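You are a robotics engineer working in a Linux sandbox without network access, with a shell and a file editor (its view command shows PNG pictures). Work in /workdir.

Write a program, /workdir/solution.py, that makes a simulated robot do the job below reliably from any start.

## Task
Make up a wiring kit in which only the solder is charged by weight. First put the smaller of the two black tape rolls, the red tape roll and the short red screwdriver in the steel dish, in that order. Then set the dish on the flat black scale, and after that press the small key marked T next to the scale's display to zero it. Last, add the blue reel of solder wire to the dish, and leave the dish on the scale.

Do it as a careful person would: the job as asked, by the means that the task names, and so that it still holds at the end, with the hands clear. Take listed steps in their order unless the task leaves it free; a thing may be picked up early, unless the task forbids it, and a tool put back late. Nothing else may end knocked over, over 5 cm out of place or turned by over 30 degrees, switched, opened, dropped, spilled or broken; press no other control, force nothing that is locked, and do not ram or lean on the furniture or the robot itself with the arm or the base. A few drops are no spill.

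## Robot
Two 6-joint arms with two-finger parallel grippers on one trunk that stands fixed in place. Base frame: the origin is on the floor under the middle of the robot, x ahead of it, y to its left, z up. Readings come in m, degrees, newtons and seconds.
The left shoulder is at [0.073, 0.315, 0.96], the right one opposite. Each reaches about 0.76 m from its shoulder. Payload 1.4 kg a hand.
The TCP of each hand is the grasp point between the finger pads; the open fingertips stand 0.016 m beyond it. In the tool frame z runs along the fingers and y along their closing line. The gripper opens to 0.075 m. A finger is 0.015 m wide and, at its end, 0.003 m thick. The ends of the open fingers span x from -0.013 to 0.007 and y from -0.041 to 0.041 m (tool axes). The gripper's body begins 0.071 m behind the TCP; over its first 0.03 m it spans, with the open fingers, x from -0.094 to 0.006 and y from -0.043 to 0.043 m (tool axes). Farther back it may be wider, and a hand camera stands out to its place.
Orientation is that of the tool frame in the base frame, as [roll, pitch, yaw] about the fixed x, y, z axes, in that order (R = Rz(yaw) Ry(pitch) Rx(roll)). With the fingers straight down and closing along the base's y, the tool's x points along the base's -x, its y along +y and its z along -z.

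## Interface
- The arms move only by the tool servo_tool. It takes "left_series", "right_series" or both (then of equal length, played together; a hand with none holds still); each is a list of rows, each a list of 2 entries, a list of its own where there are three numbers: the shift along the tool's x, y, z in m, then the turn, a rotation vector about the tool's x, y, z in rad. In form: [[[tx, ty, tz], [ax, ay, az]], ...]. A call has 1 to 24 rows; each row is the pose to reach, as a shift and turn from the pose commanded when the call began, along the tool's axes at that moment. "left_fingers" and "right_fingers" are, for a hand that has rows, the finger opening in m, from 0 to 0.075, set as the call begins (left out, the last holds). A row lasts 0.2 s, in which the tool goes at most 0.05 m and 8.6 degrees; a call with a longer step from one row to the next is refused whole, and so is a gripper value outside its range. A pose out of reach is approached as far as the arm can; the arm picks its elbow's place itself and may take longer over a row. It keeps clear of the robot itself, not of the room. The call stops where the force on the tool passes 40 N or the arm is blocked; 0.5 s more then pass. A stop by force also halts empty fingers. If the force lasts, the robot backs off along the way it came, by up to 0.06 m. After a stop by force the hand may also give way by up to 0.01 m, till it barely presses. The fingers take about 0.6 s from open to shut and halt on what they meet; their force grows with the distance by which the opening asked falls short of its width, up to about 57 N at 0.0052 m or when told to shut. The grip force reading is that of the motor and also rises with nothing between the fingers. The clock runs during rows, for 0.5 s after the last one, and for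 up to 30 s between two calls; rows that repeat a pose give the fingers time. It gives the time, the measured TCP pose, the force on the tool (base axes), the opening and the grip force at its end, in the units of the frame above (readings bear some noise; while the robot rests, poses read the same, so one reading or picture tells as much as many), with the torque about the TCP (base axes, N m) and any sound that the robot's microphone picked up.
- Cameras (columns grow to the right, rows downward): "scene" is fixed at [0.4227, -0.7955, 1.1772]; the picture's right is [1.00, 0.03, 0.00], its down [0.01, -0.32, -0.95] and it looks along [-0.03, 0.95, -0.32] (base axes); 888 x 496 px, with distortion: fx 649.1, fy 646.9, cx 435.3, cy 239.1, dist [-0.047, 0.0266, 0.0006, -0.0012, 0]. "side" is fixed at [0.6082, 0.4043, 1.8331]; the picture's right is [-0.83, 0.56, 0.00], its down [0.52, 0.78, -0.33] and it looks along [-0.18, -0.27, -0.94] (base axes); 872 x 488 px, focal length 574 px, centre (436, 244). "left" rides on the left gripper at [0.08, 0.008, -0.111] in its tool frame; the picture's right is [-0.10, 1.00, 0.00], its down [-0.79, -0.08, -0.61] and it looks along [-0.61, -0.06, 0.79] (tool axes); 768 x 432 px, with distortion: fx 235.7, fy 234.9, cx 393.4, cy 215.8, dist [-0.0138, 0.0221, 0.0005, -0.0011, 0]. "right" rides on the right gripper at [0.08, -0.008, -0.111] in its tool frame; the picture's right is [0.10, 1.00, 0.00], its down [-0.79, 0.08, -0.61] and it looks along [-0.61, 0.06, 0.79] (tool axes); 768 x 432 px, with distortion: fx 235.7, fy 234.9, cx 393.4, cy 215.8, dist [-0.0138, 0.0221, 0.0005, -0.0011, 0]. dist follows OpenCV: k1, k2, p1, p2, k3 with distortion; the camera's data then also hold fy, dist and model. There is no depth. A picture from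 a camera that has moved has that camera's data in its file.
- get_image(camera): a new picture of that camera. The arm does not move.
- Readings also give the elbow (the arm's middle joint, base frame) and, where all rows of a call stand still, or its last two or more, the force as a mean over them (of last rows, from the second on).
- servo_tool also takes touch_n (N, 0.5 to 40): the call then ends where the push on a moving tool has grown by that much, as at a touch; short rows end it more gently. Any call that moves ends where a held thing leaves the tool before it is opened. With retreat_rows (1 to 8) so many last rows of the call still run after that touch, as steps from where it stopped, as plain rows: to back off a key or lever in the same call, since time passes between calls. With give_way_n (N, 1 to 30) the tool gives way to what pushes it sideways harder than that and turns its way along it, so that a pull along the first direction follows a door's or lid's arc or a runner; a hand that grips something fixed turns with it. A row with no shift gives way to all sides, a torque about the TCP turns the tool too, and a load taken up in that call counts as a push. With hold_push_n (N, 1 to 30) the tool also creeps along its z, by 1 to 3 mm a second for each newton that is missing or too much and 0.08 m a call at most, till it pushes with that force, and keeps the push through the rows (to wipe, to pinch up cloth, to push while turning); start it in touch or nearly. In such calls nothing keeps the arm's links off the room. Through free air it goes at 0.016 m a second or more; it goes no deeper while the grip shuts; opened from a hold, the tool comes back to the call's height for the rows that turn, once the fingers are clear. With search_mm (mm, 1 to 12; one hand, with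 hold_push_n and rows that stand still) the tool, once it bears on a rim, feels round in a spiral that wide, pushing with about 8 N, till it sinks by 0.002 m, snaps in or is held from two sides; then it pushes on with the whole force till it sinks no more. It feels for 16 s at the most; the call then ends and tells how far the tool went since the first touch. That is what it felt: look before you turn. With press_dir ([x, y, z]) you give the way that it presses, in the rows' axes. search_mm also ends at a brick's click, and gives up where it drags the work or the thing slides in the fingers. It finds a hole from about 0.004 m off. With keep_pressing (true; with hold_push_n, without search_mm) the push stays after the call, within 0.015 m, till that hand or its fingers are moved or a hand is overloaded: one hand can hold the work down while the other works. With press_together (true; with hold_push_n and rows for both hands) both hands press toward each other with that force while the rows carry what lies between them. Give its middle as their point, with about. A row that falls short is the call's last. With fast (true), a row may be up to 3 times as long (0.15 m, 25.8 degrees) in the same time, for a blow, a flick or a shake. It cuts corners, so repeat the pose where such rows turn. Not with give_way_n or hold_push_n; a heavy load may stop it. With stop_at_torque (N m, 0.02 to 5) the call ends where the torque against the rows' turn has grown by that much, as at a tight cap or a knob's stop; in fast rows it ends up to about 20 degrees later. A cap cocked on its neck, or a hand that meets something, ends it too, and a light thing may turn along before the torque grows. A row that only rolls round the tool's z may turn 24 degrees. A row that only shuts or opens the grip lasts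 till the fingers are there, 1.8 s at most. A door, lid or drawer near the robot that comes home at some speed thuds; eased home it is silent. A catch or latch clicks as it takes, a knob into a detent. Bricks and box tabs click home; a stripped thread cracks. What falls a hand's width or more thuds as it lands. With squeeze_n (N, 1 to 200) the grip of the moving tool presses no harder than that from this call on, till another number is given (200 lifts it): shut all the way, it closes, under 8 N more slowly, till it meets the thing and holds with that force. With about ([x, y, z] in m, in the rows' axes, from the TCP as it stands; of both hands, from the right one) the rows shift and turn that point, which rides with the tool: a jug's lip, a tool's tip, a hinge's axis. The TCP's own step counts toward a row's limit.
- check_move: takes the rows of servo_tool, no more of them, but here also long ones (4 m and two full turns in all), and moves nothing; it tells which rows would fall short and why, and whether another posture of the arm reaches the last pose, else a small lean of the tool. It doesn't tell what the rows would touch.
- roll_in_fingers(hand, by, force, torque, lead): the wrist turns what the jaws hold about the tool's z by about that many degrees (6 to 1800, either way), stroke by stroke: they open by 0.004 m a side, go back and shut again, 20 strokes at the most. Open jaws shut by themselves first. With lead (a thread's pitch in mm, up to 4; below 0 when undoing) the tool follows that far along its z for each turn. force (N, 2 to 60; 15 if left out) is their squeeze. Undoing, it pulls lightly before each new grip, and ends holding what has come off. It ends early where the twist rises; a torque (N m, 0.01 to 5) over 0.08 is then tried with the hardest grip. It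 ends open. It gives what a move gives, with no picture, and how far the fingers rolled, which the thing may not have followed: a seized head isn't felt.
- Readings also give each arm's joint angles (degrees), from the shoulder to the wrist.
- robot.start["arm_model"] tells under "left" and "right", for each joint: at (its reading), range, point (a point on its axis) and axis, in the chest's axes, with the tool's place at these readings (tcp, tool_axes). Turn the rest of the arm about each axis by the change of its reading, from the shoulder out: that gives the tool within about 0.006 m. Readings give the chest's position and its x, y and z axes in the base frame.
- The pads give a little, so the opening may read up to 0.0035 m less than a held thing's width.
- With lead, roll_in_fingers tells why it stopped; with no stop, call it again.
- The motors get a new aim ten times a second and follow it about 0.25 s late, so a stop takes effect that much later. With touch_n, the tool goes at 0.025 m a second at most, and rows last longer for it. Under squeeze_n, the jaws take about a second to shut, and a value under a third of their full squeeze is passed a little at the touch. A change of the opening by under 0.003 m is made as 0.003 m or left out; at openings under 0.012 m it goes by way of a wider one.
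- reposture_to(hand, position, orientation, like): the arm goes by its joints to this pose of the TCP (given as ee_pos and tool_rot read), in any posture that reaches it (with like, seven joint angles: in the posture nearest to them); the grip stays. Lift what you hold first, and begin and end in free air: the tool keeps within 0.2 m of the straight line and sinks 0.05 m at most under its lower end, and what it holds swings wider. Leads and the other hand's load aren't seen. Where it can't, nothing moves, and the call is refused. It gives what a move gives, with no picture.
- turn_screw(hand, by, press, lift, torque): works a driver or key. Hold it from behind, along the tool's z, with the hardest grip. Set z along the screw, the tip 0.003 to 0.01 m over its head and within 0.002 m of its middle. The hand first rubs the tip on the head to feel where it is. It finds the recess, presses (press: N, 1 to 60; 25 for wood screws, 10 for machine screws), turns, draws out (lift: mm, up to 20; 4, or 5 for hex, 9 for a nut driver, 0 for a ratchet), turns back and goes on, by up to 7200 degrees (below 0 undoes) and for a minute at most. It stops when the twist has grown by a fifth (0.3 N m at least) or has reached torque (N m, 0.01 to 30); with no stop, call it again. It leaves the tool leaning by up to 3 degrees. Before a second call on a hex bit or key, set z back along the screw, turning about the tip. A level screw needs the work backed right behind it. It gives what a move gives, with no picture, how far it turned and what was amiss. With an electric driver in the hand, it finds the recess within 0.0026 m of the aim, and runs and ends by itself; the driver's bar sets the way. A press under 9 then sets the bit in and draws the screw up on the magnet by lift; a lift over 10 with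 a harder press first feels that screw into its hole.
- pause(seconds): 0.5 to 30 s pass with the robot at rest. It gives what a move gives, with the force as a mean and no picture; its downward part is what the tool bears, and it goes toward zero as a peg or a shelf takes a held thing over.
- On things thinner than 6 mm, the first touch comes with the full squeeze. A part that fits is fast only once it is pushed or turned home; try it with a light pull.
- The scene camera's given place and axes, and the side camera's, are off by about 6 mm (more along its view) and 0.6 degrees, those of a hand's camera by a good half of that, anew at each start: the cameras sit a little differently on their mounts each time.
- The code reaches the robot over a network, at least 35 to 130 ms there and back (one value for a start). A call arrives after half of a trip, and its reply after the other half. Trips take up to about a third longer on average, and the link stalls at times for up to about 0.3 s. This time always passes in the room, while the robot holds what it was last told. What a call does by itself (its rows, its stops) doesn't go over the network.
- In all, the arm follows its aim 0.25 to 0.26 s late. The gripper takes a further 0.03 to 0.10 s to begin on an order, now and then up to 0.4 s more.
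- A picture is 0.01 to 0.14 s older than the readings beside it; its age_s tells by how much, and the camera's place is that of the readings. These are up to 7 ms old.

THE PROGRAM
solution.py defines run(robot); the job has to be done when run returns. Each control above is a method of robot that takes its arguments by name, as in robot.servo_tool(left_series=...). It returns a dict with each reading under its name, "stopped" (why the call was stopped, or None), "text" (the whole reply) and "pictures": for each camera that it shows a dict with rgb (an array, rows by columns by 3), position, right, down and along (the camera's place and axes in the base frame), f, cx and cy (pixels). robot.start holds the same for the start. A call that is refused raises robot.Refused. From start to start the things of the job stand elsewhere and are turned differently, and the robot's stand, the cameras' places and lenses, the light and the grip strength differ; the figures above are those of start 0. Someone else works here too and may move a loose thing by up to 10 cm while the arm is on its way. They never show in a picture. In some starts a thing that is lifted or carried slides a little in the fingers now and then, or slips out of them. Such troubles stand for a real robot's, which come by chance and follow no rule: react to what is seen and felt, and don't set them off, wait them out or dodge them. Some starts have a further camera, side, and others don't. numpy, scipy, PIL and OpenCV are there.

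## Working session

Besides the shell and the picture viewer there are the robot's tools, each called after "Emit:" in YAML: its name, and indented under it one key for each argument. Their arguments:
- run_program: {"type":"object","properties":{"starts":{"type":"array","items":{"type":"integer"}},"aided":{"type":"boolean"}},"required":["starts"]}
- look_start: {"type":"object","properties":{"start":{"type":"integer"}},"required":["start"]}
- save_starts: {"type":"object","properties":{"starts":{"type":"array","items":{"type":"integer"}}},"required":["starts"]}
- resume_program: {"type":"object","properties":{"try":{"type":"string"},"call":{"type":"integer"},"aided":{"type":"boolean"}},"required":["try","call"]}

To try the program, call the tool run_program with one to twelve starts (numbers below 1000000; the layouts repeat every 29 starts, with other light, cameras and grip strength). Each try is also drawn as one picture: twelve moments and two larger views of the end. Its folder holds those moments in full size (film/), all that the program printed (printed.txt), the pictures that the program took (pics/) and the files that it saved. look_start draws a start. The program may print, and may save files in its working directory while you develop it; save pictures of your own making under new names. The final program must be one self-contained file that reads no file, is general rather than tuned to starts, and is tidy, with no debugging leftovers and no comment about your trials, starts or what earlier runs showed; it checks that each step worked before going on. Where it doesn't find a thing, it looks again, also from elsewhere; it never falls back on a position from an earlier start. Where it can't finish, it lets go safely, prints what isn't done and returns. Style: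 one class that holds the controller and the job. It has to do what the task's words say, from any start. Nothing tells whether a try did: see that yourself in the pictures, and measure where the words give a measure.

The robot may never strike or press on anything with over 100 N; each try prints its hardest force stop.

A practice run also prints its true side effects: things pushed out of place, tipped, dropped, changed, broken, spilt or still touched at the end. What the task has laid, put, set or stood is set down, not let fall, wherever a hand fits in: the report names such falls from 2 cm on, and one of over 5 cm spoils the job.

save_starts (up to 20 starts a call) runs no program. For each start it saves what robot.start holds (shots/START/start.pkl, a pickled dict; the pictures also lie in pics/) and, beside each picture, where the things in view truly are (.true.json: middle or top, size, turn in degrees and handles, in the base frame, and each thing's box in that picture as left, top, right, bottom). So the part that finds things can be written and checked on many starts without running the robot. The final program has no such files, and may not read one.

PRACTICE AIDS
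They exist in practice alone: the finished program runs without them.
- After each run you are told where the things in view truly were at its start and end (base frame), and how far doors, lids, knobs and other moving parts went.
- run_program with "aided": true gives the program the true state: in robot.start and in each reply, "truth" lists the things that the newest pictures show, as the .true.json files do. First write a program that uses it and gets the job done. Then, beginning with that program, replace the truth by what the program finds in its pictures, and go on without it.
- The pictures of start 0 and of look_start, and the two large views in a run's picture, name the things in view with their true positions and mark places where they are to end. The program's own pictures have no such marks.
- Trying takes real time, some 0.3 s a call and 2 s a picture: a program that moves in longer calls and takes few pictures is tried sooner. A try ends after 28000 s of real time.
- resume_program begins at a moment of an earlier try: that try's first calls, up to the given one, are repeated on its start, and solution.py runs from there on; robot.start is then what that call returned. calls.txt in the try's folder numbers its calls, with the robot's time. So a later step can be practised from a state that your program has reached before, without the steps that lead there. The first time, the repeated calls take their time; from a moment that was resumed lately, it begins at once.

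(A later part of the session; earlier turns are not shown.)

Emit:
run_program:
  starts: [47,60,62,66,68,69,71,72,73,77,83,84]
  aided: true

```text
start 47: the program did not end by itself; ended at 168 s after 75 calls; force stops 0; side effects: none; picture: runs/018_start47/film.png
truly, at the start (base frame, m): insulating tape middle [0.543, 0.208, 0.786], turned -90.0 degrees; steel parts dish middle [0.424, 0.227, 0.783], turned -92.0 degrees; insulating tape middle [0.552, 0.195, 0.768], turned -90.0 degrees; short screwdriver middle [0.732, 0.203, 0.77], turned -99.0 degrees; kitchen scale middle [0.458, -0.309, 0.769], turned -167.0 degrees; kitchen scale tare button middle [0.385, -0.237, 0.779], slid to -0.0 (shut 0.0, open 0.002); solder reel middle [0.516, -0.104, 0.783], turned 126.0 degrees; handle rest middle [0.439, 0.03, 0.808], turned -152.0 degrees; soldering iron middle [0.559, 0.095, 0.837], turned 28.0 degrees; guitar string middle [0.501, 0.409, 0.767]; slip-joint pliers middle [0.555, 0.072, 0.768], turned -155.0 degrees; long-nose pliers handle middle [0.599, 0.248, 0.766], turned to -0.0 degrees (shut 0.0, open 28.0); tape scrap middle [0.597, 0.182, 0.766], turned -90.0 degrees; long-nose pliers middle [0.617, 0.264, 0.766], turned -173.0 degrees; slip-joint pliers handle middle [0.545, 0.046, 0.768], turned to 0.0 degrees (shut 0.0, open 28.0); guitar string middle [0.502, 0.477, 0.777]
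truly, at the end (base frame, m): insulating tape middle [0.458, 0.213, 0.784], turned -130.0 degrees; steel parts dish middle [0.424, 0.227, 0.783], turned -92.0 degrees; insulating tape middle [0.552, 0.196, 0.768], turned -90.0 degrees; short screwdriver middle [0.732, 0.203, 0.77], turned -99.0 degrees; kitchen scale middle [0.458, -0.309, 0.769], turned -167.0 degrees; kitchen scale tare button middle [0.385, -0.237, 0.779], slid to -0.0 (shut 0.0, open 0.002); solder reel middle [0.516, -0.104, 0.783], turned 126.0 degrees; soldering iron middle [0.561, 0.095, 0.836], turned 29.0 degrees; tape scrap middle [0.597, 0.182, 0.766], turned -90.0 degrees; long-nose pliers handle middle [0.599, 0.248, 0.766], turned to -0.0 degrees (shut 0.0, open 28.0); handle rest middle [0.439, 0.03, 0.808], turned -152.0 degrees; slip-joint pliers middle [0.555, 0.072, 0.768], turned -155.0 degrees; long-nose pliers middle [0.617, 0.264, 0.766], turned -173.0 degrees; slip-joint pliers handle middle [0.545, 0.046, 0.768], turned to 0.0 degrees (shut 0.0, open 28.0); guitar string middle [0.501, 0.409, 0.767]; iron stand middle [0.644, 0.155, 0.807], turned -165.0 degrees
truly, parts that move: kitchen scale tare button slides from 0 (shut) to 2 (open) mm: -0 at the start, -0 to -0 on the way, -0 at the end; long-nose pliers handle turns from 0 (shut) to 28 (open) degrees: -0 at the start, -0 to -0 on the way, -0 at the end; slip-joint pliers handle turns from 0 (shut) to 28 (open) degrees: 0 at the start, 0 to 0 on the way, 0 at the end; sixth tuner key turns from 0 (shut) to 360 (open) degrees: -0 at the start, -0 to -0 on the way, -0 at the end; fifth tuner key turns from 0 (shut) to 360 (open) degrees: -0 at the start, -0 to -0 on the way, -0 at the end; fourth tuner key turns from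 0 (shut) to 360 (open) degrees: -0 at the start, -0 to -0 on the way, -0 at the end

start 60: the program did not end by itself; ended at 83 s after 45 calls; force stops 0; side effects: none; picture: runs/018_start60/film.png
truly, at the start (base frame, m): insulating tape middle [0.493, 0.258, 0.786], turned -90.0 degrees; steel parts dish middle [0.374, 0.277, 0.783], turned -92.0 degrees; insulating tape middle [0.502, 0.245, 0.768], turned -90.0 degrees; short screwdriver middle [0.682, 0.253, 0.77], turned -99.0 degrees; kitchen scale middle [0.451, -0.204, 0.769], turned 170.0 degrees; kitchen scale tare button middle [0.411, -0.11, 0.779], slid to -0.0 (shut 0.0, open 0.002); solder reel middle [0.469, -0.03, 0.783], turned -169.0 degrees; handle rest middle [0.389, 0.08, 0.808], turned -152.0 degrees; soldering iron middle [0.509, 0.145, 0.837], turned 28.0 degrees; string offcut middle [0.414, 0.538, 0.763]; guitar string middle [0.452, 0.527, 0.777]; guitar string middle [0.451, 0.459, 0.767]; slip-joint pliers handle middle [0.495, 0.096, 0.768], turned to 0.0 degrees (shut 0.0, open 28.0); guitar string middle [0.438, 0.703, 0.815]; slip-joint pliers middle [0.505, 0.122, 0.768], turned -155.0 degrees; guitar string middle [0.441, 0.707, 0.813]
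truly, at the end (base frame, m): insulating tape middle [0.493, 0.258, 0.786], turned -90.0 degrees; steel parts dish middle [0.374, 0.277, 0.783], turned -92.0 degrees; insulating tape middle [0.502, 0.245, 0.768], turned -90.0 degrees; short screwdriver middle [0.682, 0.253, 0.77], turned -99.0 degrees; kitchen scale middle [0.451, -0.204, 0.769], turned 170.0 degrees; kitchen scale tare button middle [0.411, -0.11, 0.779], slid to -0.0 (shut 0.0, open 0.002); solder reel middle [0.469, -0.03, 0.783], turned -169.0 degrees; guitar string middle [0.452, 0.527, 0.777]; guitar string middle [0.451, 0.459, 0.767]; guitar string middle [0.493, 0.541, 0.776]; guitar neck middle [0.529, 0.51, 0.781], turned -33.0 degrees; guitar string middle [0.438, 0.703, 0.815]; guitar string middle [0.441, 0.707, 0.813]; guitar string middle [0.433, 0.716, 0.814]; long-nose pliers middle [0.568, 0.314, 0.766], turned -173.0 degrees; long-nose pliers handle middle [0.549, 0.298, 0.766], turned to -0.0 degrees (shut 0.0, open 28.0)
truly, parts that move: kitchen scale tare button slides from 0 (shut) to 2 (open) mm: -0 at the start, -0 to -0 on the way, -0 at the end; slip-joint pliers handle turns from 0 (shut) to 28 (open) degrees: 0 at the start, 0 to 0 on the way, 0 at the end; sixth tuner key turns from 0 (shut) to 360 (open) degrees: -0 at the start, -0 to -0 on the way, -0 at the end; long-nose pliers handle turns from 0 (shut) to 28 (open) degrees: -0 at the start, -0 to -0 on the way, -0 at the end; fifth tuner key turns from 0 (shut) to 360 (open) degrees: -0 at the start, -0 to -0 on the way, -0 at the end; fourth tuner key turns from 0 (shut) to 360 (open) degrees: -0 at the start, -0 to -0 on the way, -0 at the end

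start 62: the program ran to its end; ended at 525 s after 290 calls; force stops 0; side effects: none; picture: runs/018_start62/film.png
truly, at the start (base frame, m): insulating tape middle [0.543, 0.258, 0.786], turned -90.0 degrees; steel parts dish middle [0.424, 0.277, 0.783], turned -92.0 degrees; insulating tape middle [0.552, 0.245, 0.768], turned -90.0 degrees; short screwdriver middle [0.732, 0.253, 0.77], turned -99.0 degrees; kitchen scale middle [0.509, -0.188, 0.769], turned 79.0 degrees; kitchen scale tare button middle [0.604, -0.151, 0.779], slid to -0.0 (shut 0.0, open 0.002); solder reel middle [0.452, -0.007, 0.783], turned -168.0 degrees; handle rest middle [0.439, 0.08, 0.808], turned -152.0 degrees; soldering iron middle [0.559, 0.145, 0.837], turned 28.0 degrees; guitar string middle [0.502, 0.527, 0.777]; guitar string middle [0.501, 0.459, 0.767]; guitar string middle [0.488, 0.703, 0.815]; slip-joint pliers handle middle [0.545, 0.096, 0.768], turned to 0.0 degrees (shut 0.0, open 28.0); guitar string middle [0.483, 0.716, 0.814]; guitar string middle [0.491, 0.707, 0.813]; slip-joint pliers middle [0.555, 0.122, 0.768], turned -155.0 degrees
truly, at the end (base frame, m): insulating tape middle [0.516, -0.182, 0.801], turned -25.0 degrees; steel parts dish middle [0.486, -0.181, 0.799], turned -87.0 degrees; insulating tape middle [0.476, -0.151, 0.8], turned -104.0 degrees; short screwdriver middle [0.498, -0.168, 0.819], turned -124.0 degrees; kitchen scale middle [0.509, -0.188, 0.769], turned 79.0 degrees; kitchen scale tare button middle [0.604, -0.151, 0.779], slid to -0.0 (shut 0.0, open 0.002); solder reel middle [0.471, -0.216, 0.815], turned -71.0 degrees; guitar string middle [0.502, 0.527, 0.777]; guitar string middle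 [0.501, 0.459, 0.767]; guitar string middle [0.488, 0.703, 0.815]; guitar string middle [0.543, 0.541, 0.776]; guitar string middle [0.491, 0.707, 0.813]; guitar string middle [0.483, 0.716, 0.814]; guitar neck middle [0.579, 0.51, 0.781], turned -33.0 degrees
truly, parts that move: kitchen scale tare button slides from 0 (shut) to 2 (open) mm: -0 at the start, -0 to 2 on the way, -0 at the end; slip-joint pliers handle turns from 0 (shut) to 28 (open) degrees: 0 at the start, 0 to 0 on the way, 0 at the end; sixth tuner key turns from 0 (shut) to 360 (open) degrees: -0 at the start, -0 to -0 on the way, 0 at the end; long-nose pliers handle turns from 0 (shut) to 28 (open) degrees: -0 at the start, -0 to -0 on the way, -0 at the end; fifth tuner key turns from 0 (shut) to 360 (open) degrees: -0 at the start, -0 to -0 on the way, -0 at the end; third tuner key turns from 0 (shut) to 360 (open) degrees: -0 at the start, -0 to -0 on the way, -0 at the end; second tuner key turns from 0 (shut) to 360 (open) degrees: -0 at the start, -0 to -0 on the way, -0 at the end; fourth tuner key turns from 0 (shut) to 360 (open) degrees: -0 at the start, -0 to -0 on the way, -0 at the end
Mishap: the fingers meet something on the way to the screwdriver
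The wiring kit is made up.

start 66: the program ran to its end; ended at 468 s after 253 calls; force stops 0; side effects: none; picture: runs/018_start66/film.png
truly, at the start (base frame, m): insulating tape middle [0.493, 0.258, 0.786], turned -90.0 degrees; steel parts dish middle [0.374, 0.277, 0.783], turned -92.0 degrees; insulating tape middle [0.502, 0.245, 0.768], turned -90.0 degrees; short screwdriver middle [0.682, 0.253, 0.77], turned -99.0 degrees; kitchen scale middle [0.407, -0.244, 0.769], turned -94.0 degrees; kitchen scale tare button middle [0.317, -0.293, 0.779], slid to -0.0 (shut 0.0, open 0.002); solder reel middle [0.454, -0.036, 0.783], turned -136.0 degrees; handle rest middle [0.389, 0.08, 0.808], turned -152.0 degrees; string offcut middle [0.414, 0.538, 0.763]; guitar string middle [0.452, 0.527, 0.777]; guitar string middle [0.451, 0.459, 0.767]; soldering iron middle [0.509, 0.145, 0.837], turned 28.0 degrees; guitar string middle [0.438, 0.703, 0.815]; guitar string middle [0.493, 0.541, 0.776]; guitar string middle [0.441, 0.707, 0.813]; guitar string middle [0.433, 0.716, 0.814]
truly, at the end (base frame, m): insulating tape middle [0.463, -0.256, 0.801], turned -161.0 degrees; steel parts dish middle [0.432, -0.236, 0.799], turned -103.0 degrees; insulating tape middle [0.432, -0.206, 0.8], turned -120.0 degrees; short screwdriver middle [0.45, -0.227, 0.819], turned -136.0 degrees; kitchen scale middle [0.407, -0.244, 0.769], turned -94.0 degrees; kitchen scale tare button middle [0.317, -0.293, 0.779], slid to -0.0 (shut 0.0, open 0.002); solder reel middle [0.408, -0.263, 0.815], turned -111.0 degrees; string offcut middle [0.414, 0.538, 0.763]; guitar string middle [0.452, 0.527, 0.777]; guitar string middle [0.451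, 0.459, 0.767]; guitar string middle [0.493, 0.541, 0.776]; guitar string middle [0.438, 0.703, 0.815]; guitar neck middle [0.529, 0.51, 0.781], turned -33.0 degrees; guitar string middle [0.441, 0.707, 0.813]; guitar string middle [0.433, 0.716, 0.814]; long-nose pliers middle [0.568, 0.314, 0.766], turned -173.0 degrees
truly, parts that move: kitchen scale tare button slides from 0 (shut) to 2 (open) mm: -0 at the start, -0 to 2.1 on the way, -0 at the end; sixth tuner key turns from 0 (shut) to 360 (open) degrees: -0 at the start, -0 to -0 on the way, -0 at the end; long-nose pliers handle turns from 0 (shut) to 28 (open) degrees: -0 at the start, -0 to -0 on the way, -0 at the end; fifth tuner key turns from 0 (shut) to 360 (open) degrees: -0 at the start, -0 to -0 on the way, -0 at the end; fourth tuner key turns from 0 (shut) to 360 (open) degrees: -0 at the start, -0 to -0 on the way, -0 at the end; slip-joint pliers handle turns from 0 (shut) to 28 (open) degrees: 0 at the start, 0 to 0 on the way, 0 at the end; third tuner key turns from 0 (shut) to 360 (open) degrees: -0 at the start, -0 to -0 on the way, -0 at the end; second tuner key turns from 0 (shut) to 360 (open) degrees: -0 at the start, -0 to -0 on the way, -0 at the end
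The wiring kit is made up.

start 68: the program ran to its end; ended at 481 s after 264 calls; force stops 0; side effects: none; picture: runs/018_start68/film.png
truly, at the start (base frame, m): insulating tape middle [0.543, 0.308, 0.786], turned -90.0 degrees; steel parts dish middle [0.424, 0.327, 0.783], turned -92.0 degrees; insulating tape middle [0.552, 0.295, 0.768], turned -90.0 degrees; short screwdriver middle [0.732, 0.303, 0.77], turned -99.0 degrees; kitchen scale middle [0.485, -0.17, 0.769], turned -102.0 degrees; kitchen scale tare button middle [0.39, -0.207, 0.779], slid to -0.0 (shut 0.0, open 0.002); solder reel middle [0.51, 0.0, 0.783], turned -171.0 degrees; handle rest middle [0.439, 0.13, 0.808], turned -152.0 degrees; soldering iron middle [0.559, 0.195, 0.837], turned 28.0 degrees; slip-joint pliers middle [0.555, 0.172, 0.768], turned -155.0 degrees; slip-joint pliers handle middle [0.545, 0.146, 0.768], turned to 0.0 degrees (shut 0.0, open 28.0); guitar string middle [0.501, 0.509, 0.767]; tape scrap middle [0.597, 0.282, 0.766], turned -90.0 degrees; long-nose pliers handle middle [0.599, 0.348, 0.766], turned to -0.0 degrees (shut 0.0, open 28.0); long-nose pliers middle [0.618, 0.364, 0.766], turned -173.0 degrees; string offcut middle [0.464, 0.588, 0.763]
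truly, at the end (base frame, m): insulating tape middle [0.505, -0.203, 0.801], turned -179.0 degrees; steel parts dish middle [0.49, -0.173, 0.799], turned -140.0 degrees; insulating tape middle [0.505, -0.145, 0.8], turned 31.0 degrees; short screwdriver middle [0.51, -0.172, 0.819], turned -169.0 degrees; kitchen scale middle [0.485, -0.17, 0.769], turned -102.0 degrees; kitchen scale tare button middle [0.39, -0.207, 0.779], slid to -0.0 (shut 0.0, open 0.002); solder reel middle [0.452, -0.178, 0.815], turned -156.0 degrees; guitar string middle [0.501, 0.509, 0.767]; guitar string middle [0.502, 0.577, 0.777]; guitar string middle [0.543, 0.591, 0.776]; guitar neck middle [0.579, 0.56, 0.781], turned -33.0 degrees; guitar string middle [0.488, 0.753, 0.815]; guitar string middle [0.491, 0.757, 0.813]; long-nose pliers middle [0.618, 0.364, 0.766], turned -174.0 degrees; long-nose pliers handle middle [0.599, 0.348, 0.766], turned to -0.0 degrees (shut 0.0, open 28.0); handle rest middle [0.439, 0.13, 0.808], turned -152.0 degrees
truly, parts that move: kitchen scale tare button slides from 0 (shut) to 2 (open) mm: -0 at the start, -0 to 2 on the way, -0 at the end; slip-joint pliers handle turns from 0 (shut) to 28 (open) degrees: 0 at the start, 0 to 0 on the way, 0 at the end; long-nose pliers handle turns from 0 (shut) to 28 (open) degrees: -0 at the start, -0 to -0 on the way, -0 at the end; sixth tuner key turns from 0 (shut) to 360 (open) degrees: -0 at the start, -0 to -0 on the way, -0 at the end; fifth tuner key turns from 0 (shut) to 360 (open) degrees: -0 at the start, -0 to -0 on the way, -0 at the end; third tuner key turns from 0 (shut) to 360 (open) degrees: -0 at the start, -0 to -0 on the way, -0 at the end
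The wiring kit is made up.

start 69: the program ran to its end; ended at 416 s after 230 calls; force stops 0; side effects: none; picture: runs/018_start69/film.png
truly, at the start (base frame, m): insulating tape middle [0.543, 0.258, 0.786], turned -90.0 degrees; steel parts dish middle [0.424, 0.277, 0.783], turned -92.0 degrees; insulating tape middle [0.552, 0.245, 0.768], turned -90.0 degrees; short screwdriver middle [0.732, 0.253, 0.77], turned -99.0 degrees; kitchen scale middle [0.523, -0.199, 0.769], turned 6.0 degrees; kitchen scale tare button middle [0.586, -0.279, 0.779], slid to -0.0 (shut 0.0, open 0.002); solder reel middle [0.429, -0.012, 0.783], turned -78.0 degrees; handle rest middle [0.439, 0.08, 0.808], turned -152.0 degrees; guitar string middle [0.502, 0.527, 0.777]; guitar string middle [0.501, 0.459, 0.767]; soldering iron middle [0.559, 0.145, 0.837], turned 28.0 degrees; guitar string middle [0.488, 0.703, 0.815]; guitar string middle [0.49, 0.707, 0.813]; guitar string middle [0.483, 0.716, 0.814]; guitar string middle [0.543, 0.541, 0.776]; guitar neck middle [0.579, 0.51, 0.781], turned -33.0 degrees
truly, at the end (base frame, m): insulating tape middle [0.52, -0.21, 0.801], turned -90.0 degrees; steel parts dish middle [0.505, -0.179, 0.799], turned -133.0 degrees; insulating tape middle [0.524, -0.159, 0.8], turned -161.0 degrees; short screwdriver middle [0.525, -0.187, 0.819], turned -174.0 degrees; kitchen scale middle [0.523, -0.199, 0.769], turned 6.0 degrees; kitchen scale tare button middle [0.586, -0.279, 0.779], slid to -0.0 (shut 0.0, open 0.002); solder reel middle [0.468, -0.185, 0.815], turned -153.0 degrees; guitar string middle [0.502, 0.527, 0.777]; guitar string middle [0.501, 0.459, 0.767]; guitar neck middle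 [0.579, 0.51, 0.781], turned -33.0 degrees; long-nose pliers middle [0.618, 0.314, 0.766], turned -176.0 degrees
truly, parts that move: kitchen scale tare button slides from 0 (shut) to 2 (open) mm: -0 at the start, -0 to 2 on the way, -0 at the end; long-nose pliers handle turns from 0 (shut) to 28 (open) degrees: -0 at the start, -0 to -0 on the way, -0 at the end; sixth tuner key turns from 0 (shut) to 360 (open) degrees: -0 at the start, -0 to -0 on the way, -0 at the end; fifth tuner key turns from 0 (shut) to 360 (open) degrees: -0 at the start, -0 to -0 on the way, -0 at the end; slip-joint pliers handle turns from 0 (shut) to 28 (open) degrees: 0 at the start, 0 to 0 on the way, 0 at the end; third tuner key turns from 0 (shut) to 360 (open) degrees: -0 at the start, -0 to -0 on the way, -0 at the end; second tuner key turns from 0 (shut) to 360 (open) degrees: -0 at the start, -0 to -0 on the way, -0 at the end
The wiring kit is made up.

start 71: the program ran to its end; ended at 468 s after 253 calls; force stops 0; side effects: none; picture: runs/018_start71/film.png
truly, at the start (base frame, m): insulating tape middle [0.543, 0.258, 0.786], turned -90.0 degrees; steel parts dish middle [0.424, 0.277, 0.783], turned -92.0 degrees; insulating tape middle [0.552, 0.245, 0.768], turned -90.0 degrees; short screwdriver middle [0.732, 0.253, 0.77], turned -99.0 degrees; kitchen scale middle [0.464, -0.227, 0.769], turned 24.0 degrees; kitchen scale tare button middle [0.55, -0.283, 0.779], slid to -0.0 (shut 0.0, open 0.002); solder reel middle [0.433, -0.024, 0.783], turned 7.0 degrees; handle rest middle [0.439, 0.08, 0.808], turned -152.0 degrees; guitar string middle [0.502, 0.527, 0.777]; guitar string middle [0.501, 0.459, 0.767]; guitar string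 middle [0.488, 0.703, 0.815]; guitar string middle [0.491, 0.707, 0.813]; guitar string middle [0.483, 0.716, 0.814]; soldering iron middle [0.559, 0.145, 0.837], turned 28.0 degrees; guitar string middle [0.543, 0.541, 0.776]; guitar neck middle [0.579, 0.51, 0.781], turned -33.0 degrees
truly, at the end (base frame, m): insulating tape middle [0.45, -0.25, 0.801], turned 173.0 degrees; steel parts dish middle [0.44, -0.216, 0.799], turned -135.0 degrees; insulating tape middle [0.455, -0.191, 0.8], turned -165.0 degrees; short screwdriver middle [0.456, -0.219, 0.819], turned -173.0 degrees; kitchen scale middle [0.464, -0.227, 0.769], turned 24.0 degrees; kitchen scale tare button middle [0.55, -0.283, 0.779], slid to -0.0 (shut 0.0, open 0.002); solder reel middle [0.496, -0.228, 0.814], turned -84.0 degrees; guitar string middle [0.502, 0.527, 0.777]; guitar string middle [0.501, 0.459, 0.767]; guitar string middle [0.488, 0.703, 0.815]; guitar string middle [0.543, 0.541, 0.776]; guitar string middle [0.491, 0.707, 0.813]; guitar string middle [0.483, 0.716, 0.814]; guitar neck middle [0.579, 0.51, 0.781], turned -33.0 degrees
truly, parts that move: kitchen scale tare button slides from 0 (shut) to 2 (open) mm: -0 at the start, -0 to 2 on the way, -0 at the end; sixth tuner key turns from 0 (shut) to 360 (open) degrees: -0 at the start, -0 to -0 on the way, -0 at the end; long-nose pliers handle turns from 0 (shut) to 28 (open) degrees: -0 at the start, -0 to -0 on the way, -0 at the end; fifth tuner key turns from 0 (shut) to 360 (open) degrees: -0 at the start, -0 to -0 on the way, -0 at the end; slip-joint pliers handle turns from 0 (shut) to 28 (open) degrees: 0 at the start, 0 to 0 on the way, 0 at the end; third tuner key turns from 0 (shut) to 360 (open)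 degrees: -0 at the start, -0 to -0 on the way, -0 at the end; second tuner key turns from 0 (shut) to 360 (open) degrees: -0 at the start, -0 to -0 on the way, -0 at the end; fourth tuner key turns from 0 (shut) to 360 (open) degrees: -0 at the start, -0 to -0 on the way, -0 at the end
Mishap: the reel is not to be seen
The wiring kit is made up.

start 72: the program ran to its end; ended at 496 s after 257 calls; force stops 0; side effects: none; picture: runs/018_start72/film.png
truly, at the start (base frame, m): insulating tape middle [0.543, 0.258, 0.786], turned -90.0 degrees; steel parts dish middle [0.424, 0.277, 0.783], turned -92.0 degrees; insulating tape middle [0.552, 0.245, 0.768], turned -90.0 degrees; short screwdriver middle [0.732, 0.253, 0.77], turned -99.0 degrees; kitchen scale middle [0.498, -0.192, 0.769], turned 113.0 degrees; kitchen scale tare button middle [0.556, -0.108, 0.779], slid to -0.0 (shut 0.0, open 0.002); solder reel middle [0.525, -0.018, 0.783], turned -86.0 degrees; handle rest middle [0.439, 0.08, 0.808], turned -152.0 degrees; soldering iron middle [0.559, 0.145, 0.837], turned 28.0 degrees; slip-joint pliers middle [0.555, 0.122, 0.768], turned -155.0 degrees; slip-joint pliers handle middle [0.545, 0.096, 0.768], turned to 0.0 degrees (shut 0.0, open 28.0); guitar string middle [0.501, 0.459, 0.767]; tape scrap middle [0.597, 0.232, 0.766], turned -90.0 degrees; long-nose pliers handle middle [0.599, 0.298, 0.766], turned to -0.0 degrees (shut 0.0, open 28.0); long-nose pliers middle [0.618, 0.314, 0.766], turned -173.0 degrees; string offcut middle [0.464, 0.538, 0.763]
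truly, at the end (base frame, m): insulating tape middle [0.501, -0.229, 0.801], turned -92.0 degrees; steel parts dish middle [0.487, -0.195, 0.799], turned -134.0 degrees; insulating tape middle [0.505, -0.173, 0.8], turned 29.0 degrees; short screwdriver middle [0.498, -0.2, 0.819], turned 170.0 degrees; kitchen scale middle [0.498, -0.192, 0.769], turned 113.0 degrees; kitchen scale tare button middle [0.556, -0.108, 0.779], slid to -0.0 (shut 0.0, open 0.002); solder reel middle [0.452, -0.205, 0.821], turned -146.0 degrees; guitar string middle [0.501, 0.459, 0.767]; guitar string middle [0.502, 0.527, 0.777]; guitar string middle [0.543, 0.541, 0.776]; guitar neck middle [0.579, 0.51, 0.781], turned -33.0 degrees; guitar string middle [0.488, 0.703, 0.815]; guitar string middle [0.491, 0.707, 0.813]; long-nose pliers middle [0.618, 0.314, 0.766], turned -174.0 degrees; long-nose pliers handle middle [0.598, 0.298, 0.766], turned to -0.0 degrees (shut 0.0, open 28.0)
truly, parts that move: kitchen scale tare button slides from 0 (shut) to 2 (open) mm: -0 at the start, -0 to 2 on the way, -0 at the end; slip-joint pliers handle turns from 0 (shut) to 28 (open) degrees: 0 at the start, 0 to 0 on the way, 0 at the end; long-nose pliers handle turns from 0 (shut) to 28 (open) degrees: -0 at the start, -0 to -0 on the way, -0 at the end; sixth tuner key turns from 0 (shut) to 360 (open) degrees: -0 at the start, -0 to -0 on the way, -0 at the end; fifth tuner key turns from 0 (shut) to 360 (open) degrees: -0 at the start, -0 to -0 on the way, -0 at the end; third tuner key turns from 0 (shut) to 360 (open) degrees: -0 at the start, -0 to -0 on the way, -0 at the end; second tuner key turns from 0 (shut) to 360 (open) degrees: -0 at the start, -0 to -0 on the way, -0 at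 the end; fourth tuner key turns from 0 (shut) to 360 (open) degrees: -0 at the start, -0 to -0 on the way, -0 at the end
The wiring kit is made up.

start 73: the program ran to its end; ended at 469 s after 243 calls; force stops 0; side effects: none; picture: runs/018_start73/film.png
truly, at the start (base frame, m): insulating tape middle [0.493, 0.308, 0.786], turned -90.0 degrees; steel parts dish middle [0.374, 0.327, 0.783], turned -92.0 degrees; insulating tape middle [0.502, 0.295, 0.768], turned -90.0 degrees; short screwdriver middle [0.682, 0.303, 0.77], turned -99.0 degrees; kitchen scale middle [0.451, -0.158, 0.769], turned 76.0 degrees; kitchen scale tare button middle [0.548, -0.126, 0.779], slid to -0.0 (shut 0.0, open 0.002); solder reel middle [0.415, 0.007, 0.783], turned 62.0 degrees; handle rest middle [0.389, 0.13, 0.808], turned -152.0 degrees; string offcut middle [0.414, 0.588, 0.763]; guitar string middle [0.451, 0.509, 0.767]; guitar string middle [0.452, 0.577, 0.777]; soldering iron middle [0.509, 0.195, 0.837], turned 28.0 degrees; guitar string middle [0.493, 0.591, 0.776]; guitar neck middle [0.529, 0.56, 0.781], turned -33.0 degrees; guitar string middle [0.438, 0.753, 0.815]; guitar string middle [0.441, 0.757, 0.813]
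truly, at the end (base frame, m): insulating tape middle [0.445, -0.199, 0.801], turned -40.0 degrees; steel parts dish middle [0.437, -0.16, 0.799], turned -104.0 degrees; insulating tape middle [0.366, 0.359, 0.77], turned -51.0 degrees; short screwdriver middle [0.469, 0.185, 0.77], turned -65.0 degrees; kitchen scale middle [0.451, -0.158, 0.769], turned 76.0 degrees; kitchen scale tare button middle [0.548, -0.126, 0.779], slid to -0.0 (shut 0.0, open 0.002); solder reel middle [0.408, -0.169, 0.815], turned 33.0 degrees; guitar string middle [0.45, 0.509, 0.766]; string offcut middle [0.414, 0.588, 0.763]; guitar string middle [0.45, 0.584, 0.779]; guitar string middle [0.478, 0.607, 0.777]; guitar neck middle [0.509, 0.582, 0.781], turned -31.0 degrees; guitar string middle [0.437, 0.754, 0.816]; guitar string middle [0.44, 0.757, 0.813]; long-nose pliers middle [0.568, 0.364, 0.766], turned -174.0 degrees; guitar string middle [0.433, 0.766, 0.814]
truly, parts that move: kitchen scale tare button slides from 0 (shut) to 2 (open) mm: -0 at the start, -0 to 2 on the way, -0 at the end; long-nose pliers handle turns from 0 (shut) to 28 (open) degrees: -0 at the start, -0 to -0 on the way, -0 at the end; sixth tuner key turns from 0 (shut) to 360 (open) degrees: -0 at the start, -0 to -0 on the way, 0 at the end; fifth tuner key turns from 0 (shut) to 360 (open) degrees: -0 at the start, -0 to -0 on the way, 0 at the end; fourth tuner key turns from 0 (shut) to 360 (open) degrees: -0 at the start, -0 to -0 on the way, -0 at the end; slip-joint pliers handle turns from 0 (shut) to 28 (open) degrees: 0 at the start, 0 to 0 on the way, -0 at the end
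Mishap: the red tape meets something on its way down
Mishap: the red tape is not to be seen
The wiring kit is made up.

start 77: the program ran to its end; ended at 457 s after 254 calls; force stops 0; side effects: none; picture: runs/018_start77/film.png
truly, at the start (base frame, m): insulating tape middle [0.543, 0.308, 0.786], turned -90.0 degrees; steel parts dish middle [0.424, 0.327, 0.783], turned -92.0 degrees; insulating tape middle [0.552, 0.295, 0.768], turned -90.0 degrees; short screwdriver middle [0.732, 0.303, 0.77], turned -99.0 degrees; kitchen scale middle [0.497, -0.173, 0.769], turned -13.0 degrees; kitchen scale tare button middle [0.532, -0.269, 0.779], slid to -0.0 (shut 0.0, open 0.002); solder reel middle [0.421, 0.031, 0.783], turned 155.0 degrees; handle rest middle [0.439, 0.13, 0.808], turned -152.0 degrees; guitar string middle [0.501, 0.509, 0.767]; guitar string middle [0.502, 0.577, 0.777]; soldering iron middle [0.559, 0.195, 0.837], turned 28.0 degrees; slip-joint pliers handle middle [0.545, 0.146, 0.768], turned to 0.0 degrees (shut 0.0, open 28.0); guitar string middle [0.543, 0.591, 0.776]; slip-joint pliers middle [0.555, 0.172, 0.768], turned -155.0 degrees; guitar string middle [0.488, 0.753, 0.815]; guitar neck middle [0.579, 0.56, 0.781], turned -33.0 degrees
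truly, at the end (base frame, m): insulating tape middle [0.513, -0.179, 0.801], turned -163.0 degrees; steel parts dish middle [0.498, -0.148, 0.799], turned -134.0 degrees; insulating tape middle [0.518, -0.126, 0.8], turned -142.0 degrees; short screwdriver middle [0.516, -0.153, 0.819], turned -177.0 degrees; kitchen scale middle [0.497, -0.173, 0.769], turned -13.0 degrees; kitchen scale tare button middle [0.532, -0.269, 0.779], slid to -0.0 (shut 0.0, open 0.002); solder reel middle [0.462, -0.155, 0.815], turned -171.0 degrees; guitar string middle [0.501, 0.509, 0.767]; guitar string middle [0.502, 0.577, 0.777]; guitar string middle [0.543, 0.591, 0.776]; guitar neck middle [0.579, 0.56, 0.781], turned -33.0 degrees; long-nose pliers middle [0.618, 0.364, 0.766], turned -173.0 degrees; soldering iron middle [0.565, 0.197, 0.836], turned 29.0 degrees; long-nose pliers handle middle [0.599, 0.348, 0.766], turned to -0.0 degrees (shut 0.0, open 28.0); handle rest middle [0.439, 0.13, 0.808], turned -152.0 degrees; large screwdriver middle [0.691, 0.448, 0.773], turned -65.0 degrees
truly, parts that move: kitchen scale tare button slides from 0 (shut) to 2 (open) mm: -0 at the start, -0 to 2 on the way, -0 at the end; slip-joint pliers handle turns from 0 (shut) to 28 (open) degrees: 0 at the start, 0 to 0 on the way, 0 at the end; long-nose pliers handle turns from 0 (shut) to 28 (open) degrees: -0 at the start, -0 to -0 on the way, -0 at the end; sixth tuner key turns from 0 (shut) to 360 (open) degrees: -0 at the start, -0 to -0 on the way, -0 at the end; fifth tuner key turns from 0 (shut) to 360 (open) degrees: -0 at the start, -0 to -0 on the way, -0 at the end; third tuner key turns from 0 (shut) to 360 (open) degrees: -0 at the start, -0 to -0 on the way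, -0 at the end
Mishap: the right arm was stopped: stopped in row 7 (right hand): the held thing left the tool; the commanded pose is now the measured one
The wiring kit is made up.

start 83: the program ran to its end; ended at 453 s after 252 calls; force stops 0; side effects: none; picture: runs/018_start83/film.png
truly, at the start (base frame, m): insulating tape middle [0.543, 0.308, 0.786], turned -90.0 degrees; steel parts dish middle [0.424, 0.327, 0.783], turned -92.0 degrees; insulating tape middle [0.552, 0.295, 0.768], turned -90.0 degrees; short screwdriver middle [0.732, 0.303, 0.77], turned -99.0 degrees; kitchen scale middle [0.486, -0.162, 0.769], turned -16.0 degrees; kitchen scale tare button middle [0.516, -0.26, 0.779], slid to -0.0 (shut 0.0, open 0.002); solder reel middle [0.487, 0.021, 0.783], turned -56.0 degrees; soldering iron middle [0.559, 0.195, 0.837], turned 28.0 degrees; handle rest middle [0.439, 0.13, 0.808], turned -152.0 degrees; slip-joint pliers middle [0.555, 0.172, 0.768], turned -155.0 degrees; slip-joint pliers handle middle [0.545, 0.146, 0.768], turned to 0.0 degrees (shut 0.0, open 28.0); tape scrap middle [0.597, 0.282, 0.766], turned -90.0 degrees; long-nose pliers handle middle [0.599, 0.348, 0.766], turned to -0.0 degrees (shut 0.0, open 28.0); guitar string middle [0.501, 0.509, 0.767]; long-nose pliers middle [0.618, 0.364, 0.766], turned -173.0 degrees; iron stand middle [0.644, 0.255, 0.807], turned -165.0 degrees
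truly, at the end (base frame, m): insulating tape middle [0.505, -0.182, 0.801], turned -171.0 degrees; steel parts dish middle [0.488, -0.147, 0.799], turned -131.0 degrees; insulating tape middle [0.498, -0.13, 0.8], turned -145.0 degrees; short screwdriver middle [0.507, -0.156, 0.82], turned -164.0 degrees; kitchen scale middle [0.486, -0.162, 0.769], turned -16.0 degrees; kitchen scale tare button middle [0.516, -0.26, 0.779], slid to -0.0 (shut 0.0, open 0.002); solder reel middle [0.452, -0.167, 0.823], turned -120.0 degrees; guitar string middle [0.501, 0.509, 0.767]; guitar string middle [0.502, 0.577, 0.777]; guitar string middle [0.543, 0.591, 0.776]; guitar neck middle [0.579, 0.56, 0.781], turned -33.0 degrees; guitar string middle [0.488, 0.753, 0.815]; soldering iron middle [0.561, 0.207, 0.834], turned 33.0 degrees; guitar string middle [0.491, 0.757, 0.813]; long-nose pliers middle [0.618, 0.364, 0.766], turned -173.0 degrees; guitar string middle [0.483, 0.766, 0.814]
truly, parts that move: kitchen scale tare button slides from 0 (shut) to 2 (open) mm: -0 at the start, -0 to 2 on the way, -0 at the end; slip-joint pliers handle turns from 0 (shut) to 28 (open) degrees: 0 at the start, 0 to 0 on the way, 0 at the end; long-nose pliers handle turns from 0 (shut) to 28 (open) degrees: -0 at the start, -0 to -0 on the way, -0 at the end; sixth tuner key turns from 0 (shut) to 360 (open) degrees: -0 at the start, -0 to -0 on the way, -0 at the end; fifth tuner key turns from 0 (shut) to 360 (open) degrees: -0 at the start, -0 to -0 on the way, -0 at the end
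Mishap: the right arm was stopped: stopped in row 2 (right hand): the held thing left the tool; the commanded pose is now the measured one
The wiring kit is made up.

start 84: the program ran to its end; ended at 811 s after 398 calls; force stops 0; side effects: handle rest tipped; handle rest was pushed out of place; soldering iron was pushed out of place; picture: runs/018_start84/film.png
truly, at the start (base frame, m): insulating tape middle [0.543, 0.258, 0.786], turned -90.0 degrees; steel parts dish middle [0.424, 0.277, 0.783], turned -92.0 degrees; insulating tape middle [0.552, 0.245, 0.768], turned -90.0 degrees; short screwdriver middle [0.732, 0.253, 0.77], turned -99.0 degrees; kitchen scale middle [0.522, -0.195, 0.769], turned -10.0 degrees; kitchen scale tare button middle [0.561, -0.289, 0.779], slid to -0.0 (shut 0.0, open 0.002); solder reel middle [0.513, -0.018, 0.783], turned -56.0 degrees; handle rest middle [0.439, 0.08, 0.808], turned -152.0 degrees; soldering iron middle [0.559, 0.145, 0.837], turned 28.0 degrees; slip-joint pliers middle [0.555, 0.122, 0.768], turned -155.0 degrees; slip-joint pliers handle middle [0.545, 0.096, 0.768], turned to 0.0 degrees (shut 0.0, open 28.0); tape scrap middle [0.597, 0.232, 0.766], turned -90.0 degrees; guitar string middle [0.501, 0.459, 0.767]; long-nose pliers handle middle [0.599, 0.298, 0.766], turned to -0.0 degrees (shut 0.0, open 28.0); long-nose pliers middle [0.618, 0.314, 0.766], turned -173.0 degrees; iron stand middle [0.644, 0.205, 0.807], turned -165.0 degrees
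truly, at the end (base frame, m): insulating tape middle [0.547, -0.205, 0.801], turned -36.0 degrees; steel parts dish middle [0.523, -0.18, 0.799], turned -91.0 degrees; insulating tape middle [0.489, 0.038, 0.788], turned -122.0 degrees; short screwdriver middle [0.657, -0.055, 0.771], turned -55.0 degrees; kitchen scale middle [0.522, -0.195, 0.769], turned -10.0 degrees; kitchen scale tare button middle [0.561, -0.289, 0.779], slid to -0.0 (shut 0.0, open 0.002); solder reel middle [0.506, -0.029, 0.783], turned -48.0 degrees; guitar string middle [0.502, 0.527, 0.777]; guitar string middle [0.501, 0.459, 0.767]; guitar string middle [0.488, 0.704, 0.815]; guitar neck middle [0.584, 0.507, 0.781], turned -33.0 degrees; guitar string middle [0.483, 0.716, 0.813]; bass knob middle [0.531, 0.714, 0.815], turned to 0.0 degrees (shut 0.0, open 290.0)
truly, parts that move: kitchen scale tare button slides from 0 (shut) to 2 (open) mm: -0 at the start, -0 to 1.4 on the way, -0 at the end; slip-joint pliers handle turns from 0 (shut) to 28 (open) degrees: 0 at the start, 0 to 0 on the way, 0 at the end; long-nose pliers handle turns from 0 (shut) to 28 (open) degrees: -0 at the start, -0 to -0 on the way, -0 at the end; sixth tuner key turns from 0 (shut) to 360 (open) degrees: -0 at the start, -0 to -0 on the way, -0 at the end; fifth tuner key turns from 0 (shut) to 360 (open) degrees: -0 at the start, -0 to -0 on the way, 0 at the end; bass knob turns from 0 (shut) to 290 (open) degrees: 0 at the start, 0 to 0 on the way, 0 at the end
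Mishap: the red tape meets something on its way down
Mishap: the red tape is not to be seen
Mishap: the red tape is not to be seen
Mishap: the reel is not to be seen
Mishap: the reel is not to be seen
Mishap: the reel is not to be seen
Mishap: the reel is not to be seen
Mishap: the fingers meet something on the way to the reel
Mishap: the fingers meet something on the way to the reel
Mishap: the fingers meet something on the way to the reel
Not done: add the solder reel to the dish
```

```bash
cd /workdir; ls runs/018_start47 runs/018_start60; tail -5 runs/018_start47/printed.txt runs/018_start60/printed.txt; tail -3 runs/018_start47/calls.txt | cut -c1-200; tail -3 runs/018_start60/calls.txt | cut -c1-200; free -m; dmesg 2>/dev/null | tail -5; python3 tools/sum.py 018 | sed 's/| lid off [0-9]*//; s/MOVED.*//; s/| screwdriver bit off [0-9]*//' | cut -c1-200
```

```text
runs/018_start47:
calls.txt
film
film.png
log.txt
pics
printed.txt
solution.py
stock.pkl

runs/018_start60:
calls.txt
film
film.png
log.txt
pics
printed.txt
solution.py
73 154.4 s get_image
74 161.0 s servo_tool
75 168.3 s get_image
43 76.0 s get_image
44 79.4 s servo_tool
45 82.8 s servo_tool
               total        used        free      shared  buff/cache   available
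Mem:            3984         352        3413          13         441        3632
Swap:              0           0           0
/workdir/runs/018_start47 no log
/workdir/runs/018_start60 no log
018_start62 L4 calls 291 t 525 dish off 24 z799 t0 | black r30 z+2 t0 red r32 z+1 t0 driver r18 z+20 t92 reel r38 z+16 t0 | soldering iron off 11   
     [131] the fingers meet something on the way to the screwdriver
018_start66 L8 calls 254 t 468 dish off 26 z799 t0 | black r37 z+2 t0 red r30 z+1 t0 driver r20 z+20 t92 reel r36 z+16 t0   
018_start68 L10 calls 265 t 481 dish off 6 z799 t0 | black r34 z+2 t0 red r32 z+1 t0 driver r20 z+20 t92 reel r38 z+16 t0  
018_start69 L11 calls 231 t 416 dish off 27 z799 t0 | black r34 z+2 t0 red r28 z+1 t0 driver r22 z+20 t92 reel r37 z+16 t0   
018_start71 L13 calls 254 t 468 dish off 26 z799 t0 | black r35 z+2 t0 red r29 z+1 t0 driver r16 z+20 t92 reel r57 z+15 t134  
     [251] the reel is not to be seen
018_start72 L14 calls 258 t 496 dish off 11 z799 t0 | black r37 z+2 t0 red r28 z+1 t0 driver r12 z+20 t92 reel r36 z+22 t20   
018_start73 L15 calls 244 t 469 dish off 14 z799 t0 | black r40 z+2 t0 red r524 z-29 t176 driver r346 z-29 t83 reel r30 z+16 t0 | soldering iron off 16 | guitar neck off 30 | large screwdriver off 14 
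     [89] the red tape meets something on its way down
     [184] the red tape is not to be seen
018_start77 L19 calls 255 t 457 dish off 25 z799 t0 | black r34 z+2 t0 red r30 z+1 t0 driver r19 z+20 t92 reel r37 z+16 t0   
     [214] the right arm was stopped: stopped in row 7 (right hand): the held thing left the tool; the commanded pose is now the measured one
018_start83 L25 calls 253 t 453 dish off 15 z799 t0 | black r39 z+2 t0 red r20 z+1 t0 driver r21 z+21 t92 reel r41 z+24 t23 | soldering iron off 13 | iron stand off 17   
     [215] the right arm was stopped: stopped in row 2 (right hand): the held thing left the tool; the commanded pose is now the measured one
018_start84 L26 calls 399 t 811 dish off 15 z799 t0 | black r35 z+2 t0 red r221 z-11 t90 driver r183 z-28 t83 reel r152 z-16 t0 | handle rest off 70 | soldering iron off 100   
     [96] the red tape meets something on its way down
     [198] the red tape is not to be seen
     [246] the red tape is not to be seen
     [285] the reel is not to be seen
     [303] the reel is not to be seen
     [320] the reel is not to be seen
     [337] the reel is not to be seen
     [351] the fingers meet something on the way to the reel
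     [364] the fingers meet something on the way to the reel
     [393] the fingers meet something on the way to the reel
     [398] Not done: add the solder reel to the dishtail: option used in invalid context -- 5
```

```bash
cd /workdir && for s in 47 60; do tail -n 3 runs/018_start$s/printed.txt; tail -n 4 runs/018_start$s/log.txt | cut -c1-160; ls -l --time-style=full-iso runs/018_start$s | cut -c24-; done; ls -l --time-style=full-iso runs/018_start62/log.pkl runs/018_start66/log.pkl | cut -c24-; cat /sys/fs/cgroup/memory.max /sys/fs/cgroup/memory.peak /sys/fs/cgroup/memory.events 2>/dev/null; df -h /workdir /tmp | cut -c1-80; /usr/bin/time -v python3 /tmp/dry.py runs/015_start47 2>&1 | grep -i "maximum res"
```

```text
[72 334s]    travel left (0.4415,0.2513,0.9009 h-11 lean0 tilt0) ->  n=1 off=[ 0.4 -1.2  5.1]
[73 338s]    look left ->  #2 s38 q3=74 res=[-1.  -1.2  0.6 -0.1 -0.1 -0.3]
[73 339s]    search dish [0.4212,0.2321,0.8044 y0 t0,0] 0.81 views 1
[74 444s]    travel left (0.4412,0.2121,0.9009 h79 lean15 tilt0) ->  n=1 off=[ 0.2  0.8 -3.7]

t    1568 1970-01-01 00:00:00.000000000 +0000 calls.txt
t    4096 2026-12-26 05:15:44.542859058 +0000 film
t 1216258 1970-01-01 00:00:00.000000000 +0000 film.png
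t    3804 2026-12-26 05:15:23.694859994 +0000 log.txt
t    4096 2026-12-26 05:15:29.029804662 +0000 pics
t       0 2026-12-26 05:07:59.134348156 +0000 printed.txt
t   64802 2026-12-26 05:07:58.796636065 +0000 solution.py
t 1768798 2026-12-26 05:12:02.913640657 +0000 stock.pkl
[45 185s]  search reel [0.4668,-0.0387,0.7792 y177 t0,0] 0.88 views 19
[45 209s]  search dish [0.3753,0.2702,0.7984 y0 t0,0] 0.75 views 19
[45 234s]  search scale [0.4572,-0.1290,0.7722 y169 t0,0] 0.82 views 19
[45 235s]  refine dish [0.3754,0.2691,0.7992 y0 t1,-2] 0.77 shift [ 0.1 -1.1  0.8]

t     912 1970-01-01 00:00:00.000000000 +0000 calls.txt
t    4096 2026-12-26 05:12:54.894866677 +0000 film
t 1251840 1970-01-01 00:00:00.000000000 +0000 film.png
t     515 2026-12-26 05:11:56.030869320 +0000 log.txt
t    4096 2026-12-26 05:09:25.110202654 +0000 pics
t       0 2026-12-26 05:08:00.266548854 +0000 printed.txt
t   64802 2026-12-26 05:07:59.939333891 +0000 solution.py
t 1328244 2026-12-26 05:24:11.462836293 +0000 runs/018_start62/log.pkl
t 1176922 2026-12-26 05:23:04.130839316 +0000 runs/018_start66/log.pkl
Filesystem      Size  Used Avail Use% Mounted on
/dev/vda        252G  3.5G   78G   5% /
/dev/vda        252G  3.5G   78G   5% /
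```

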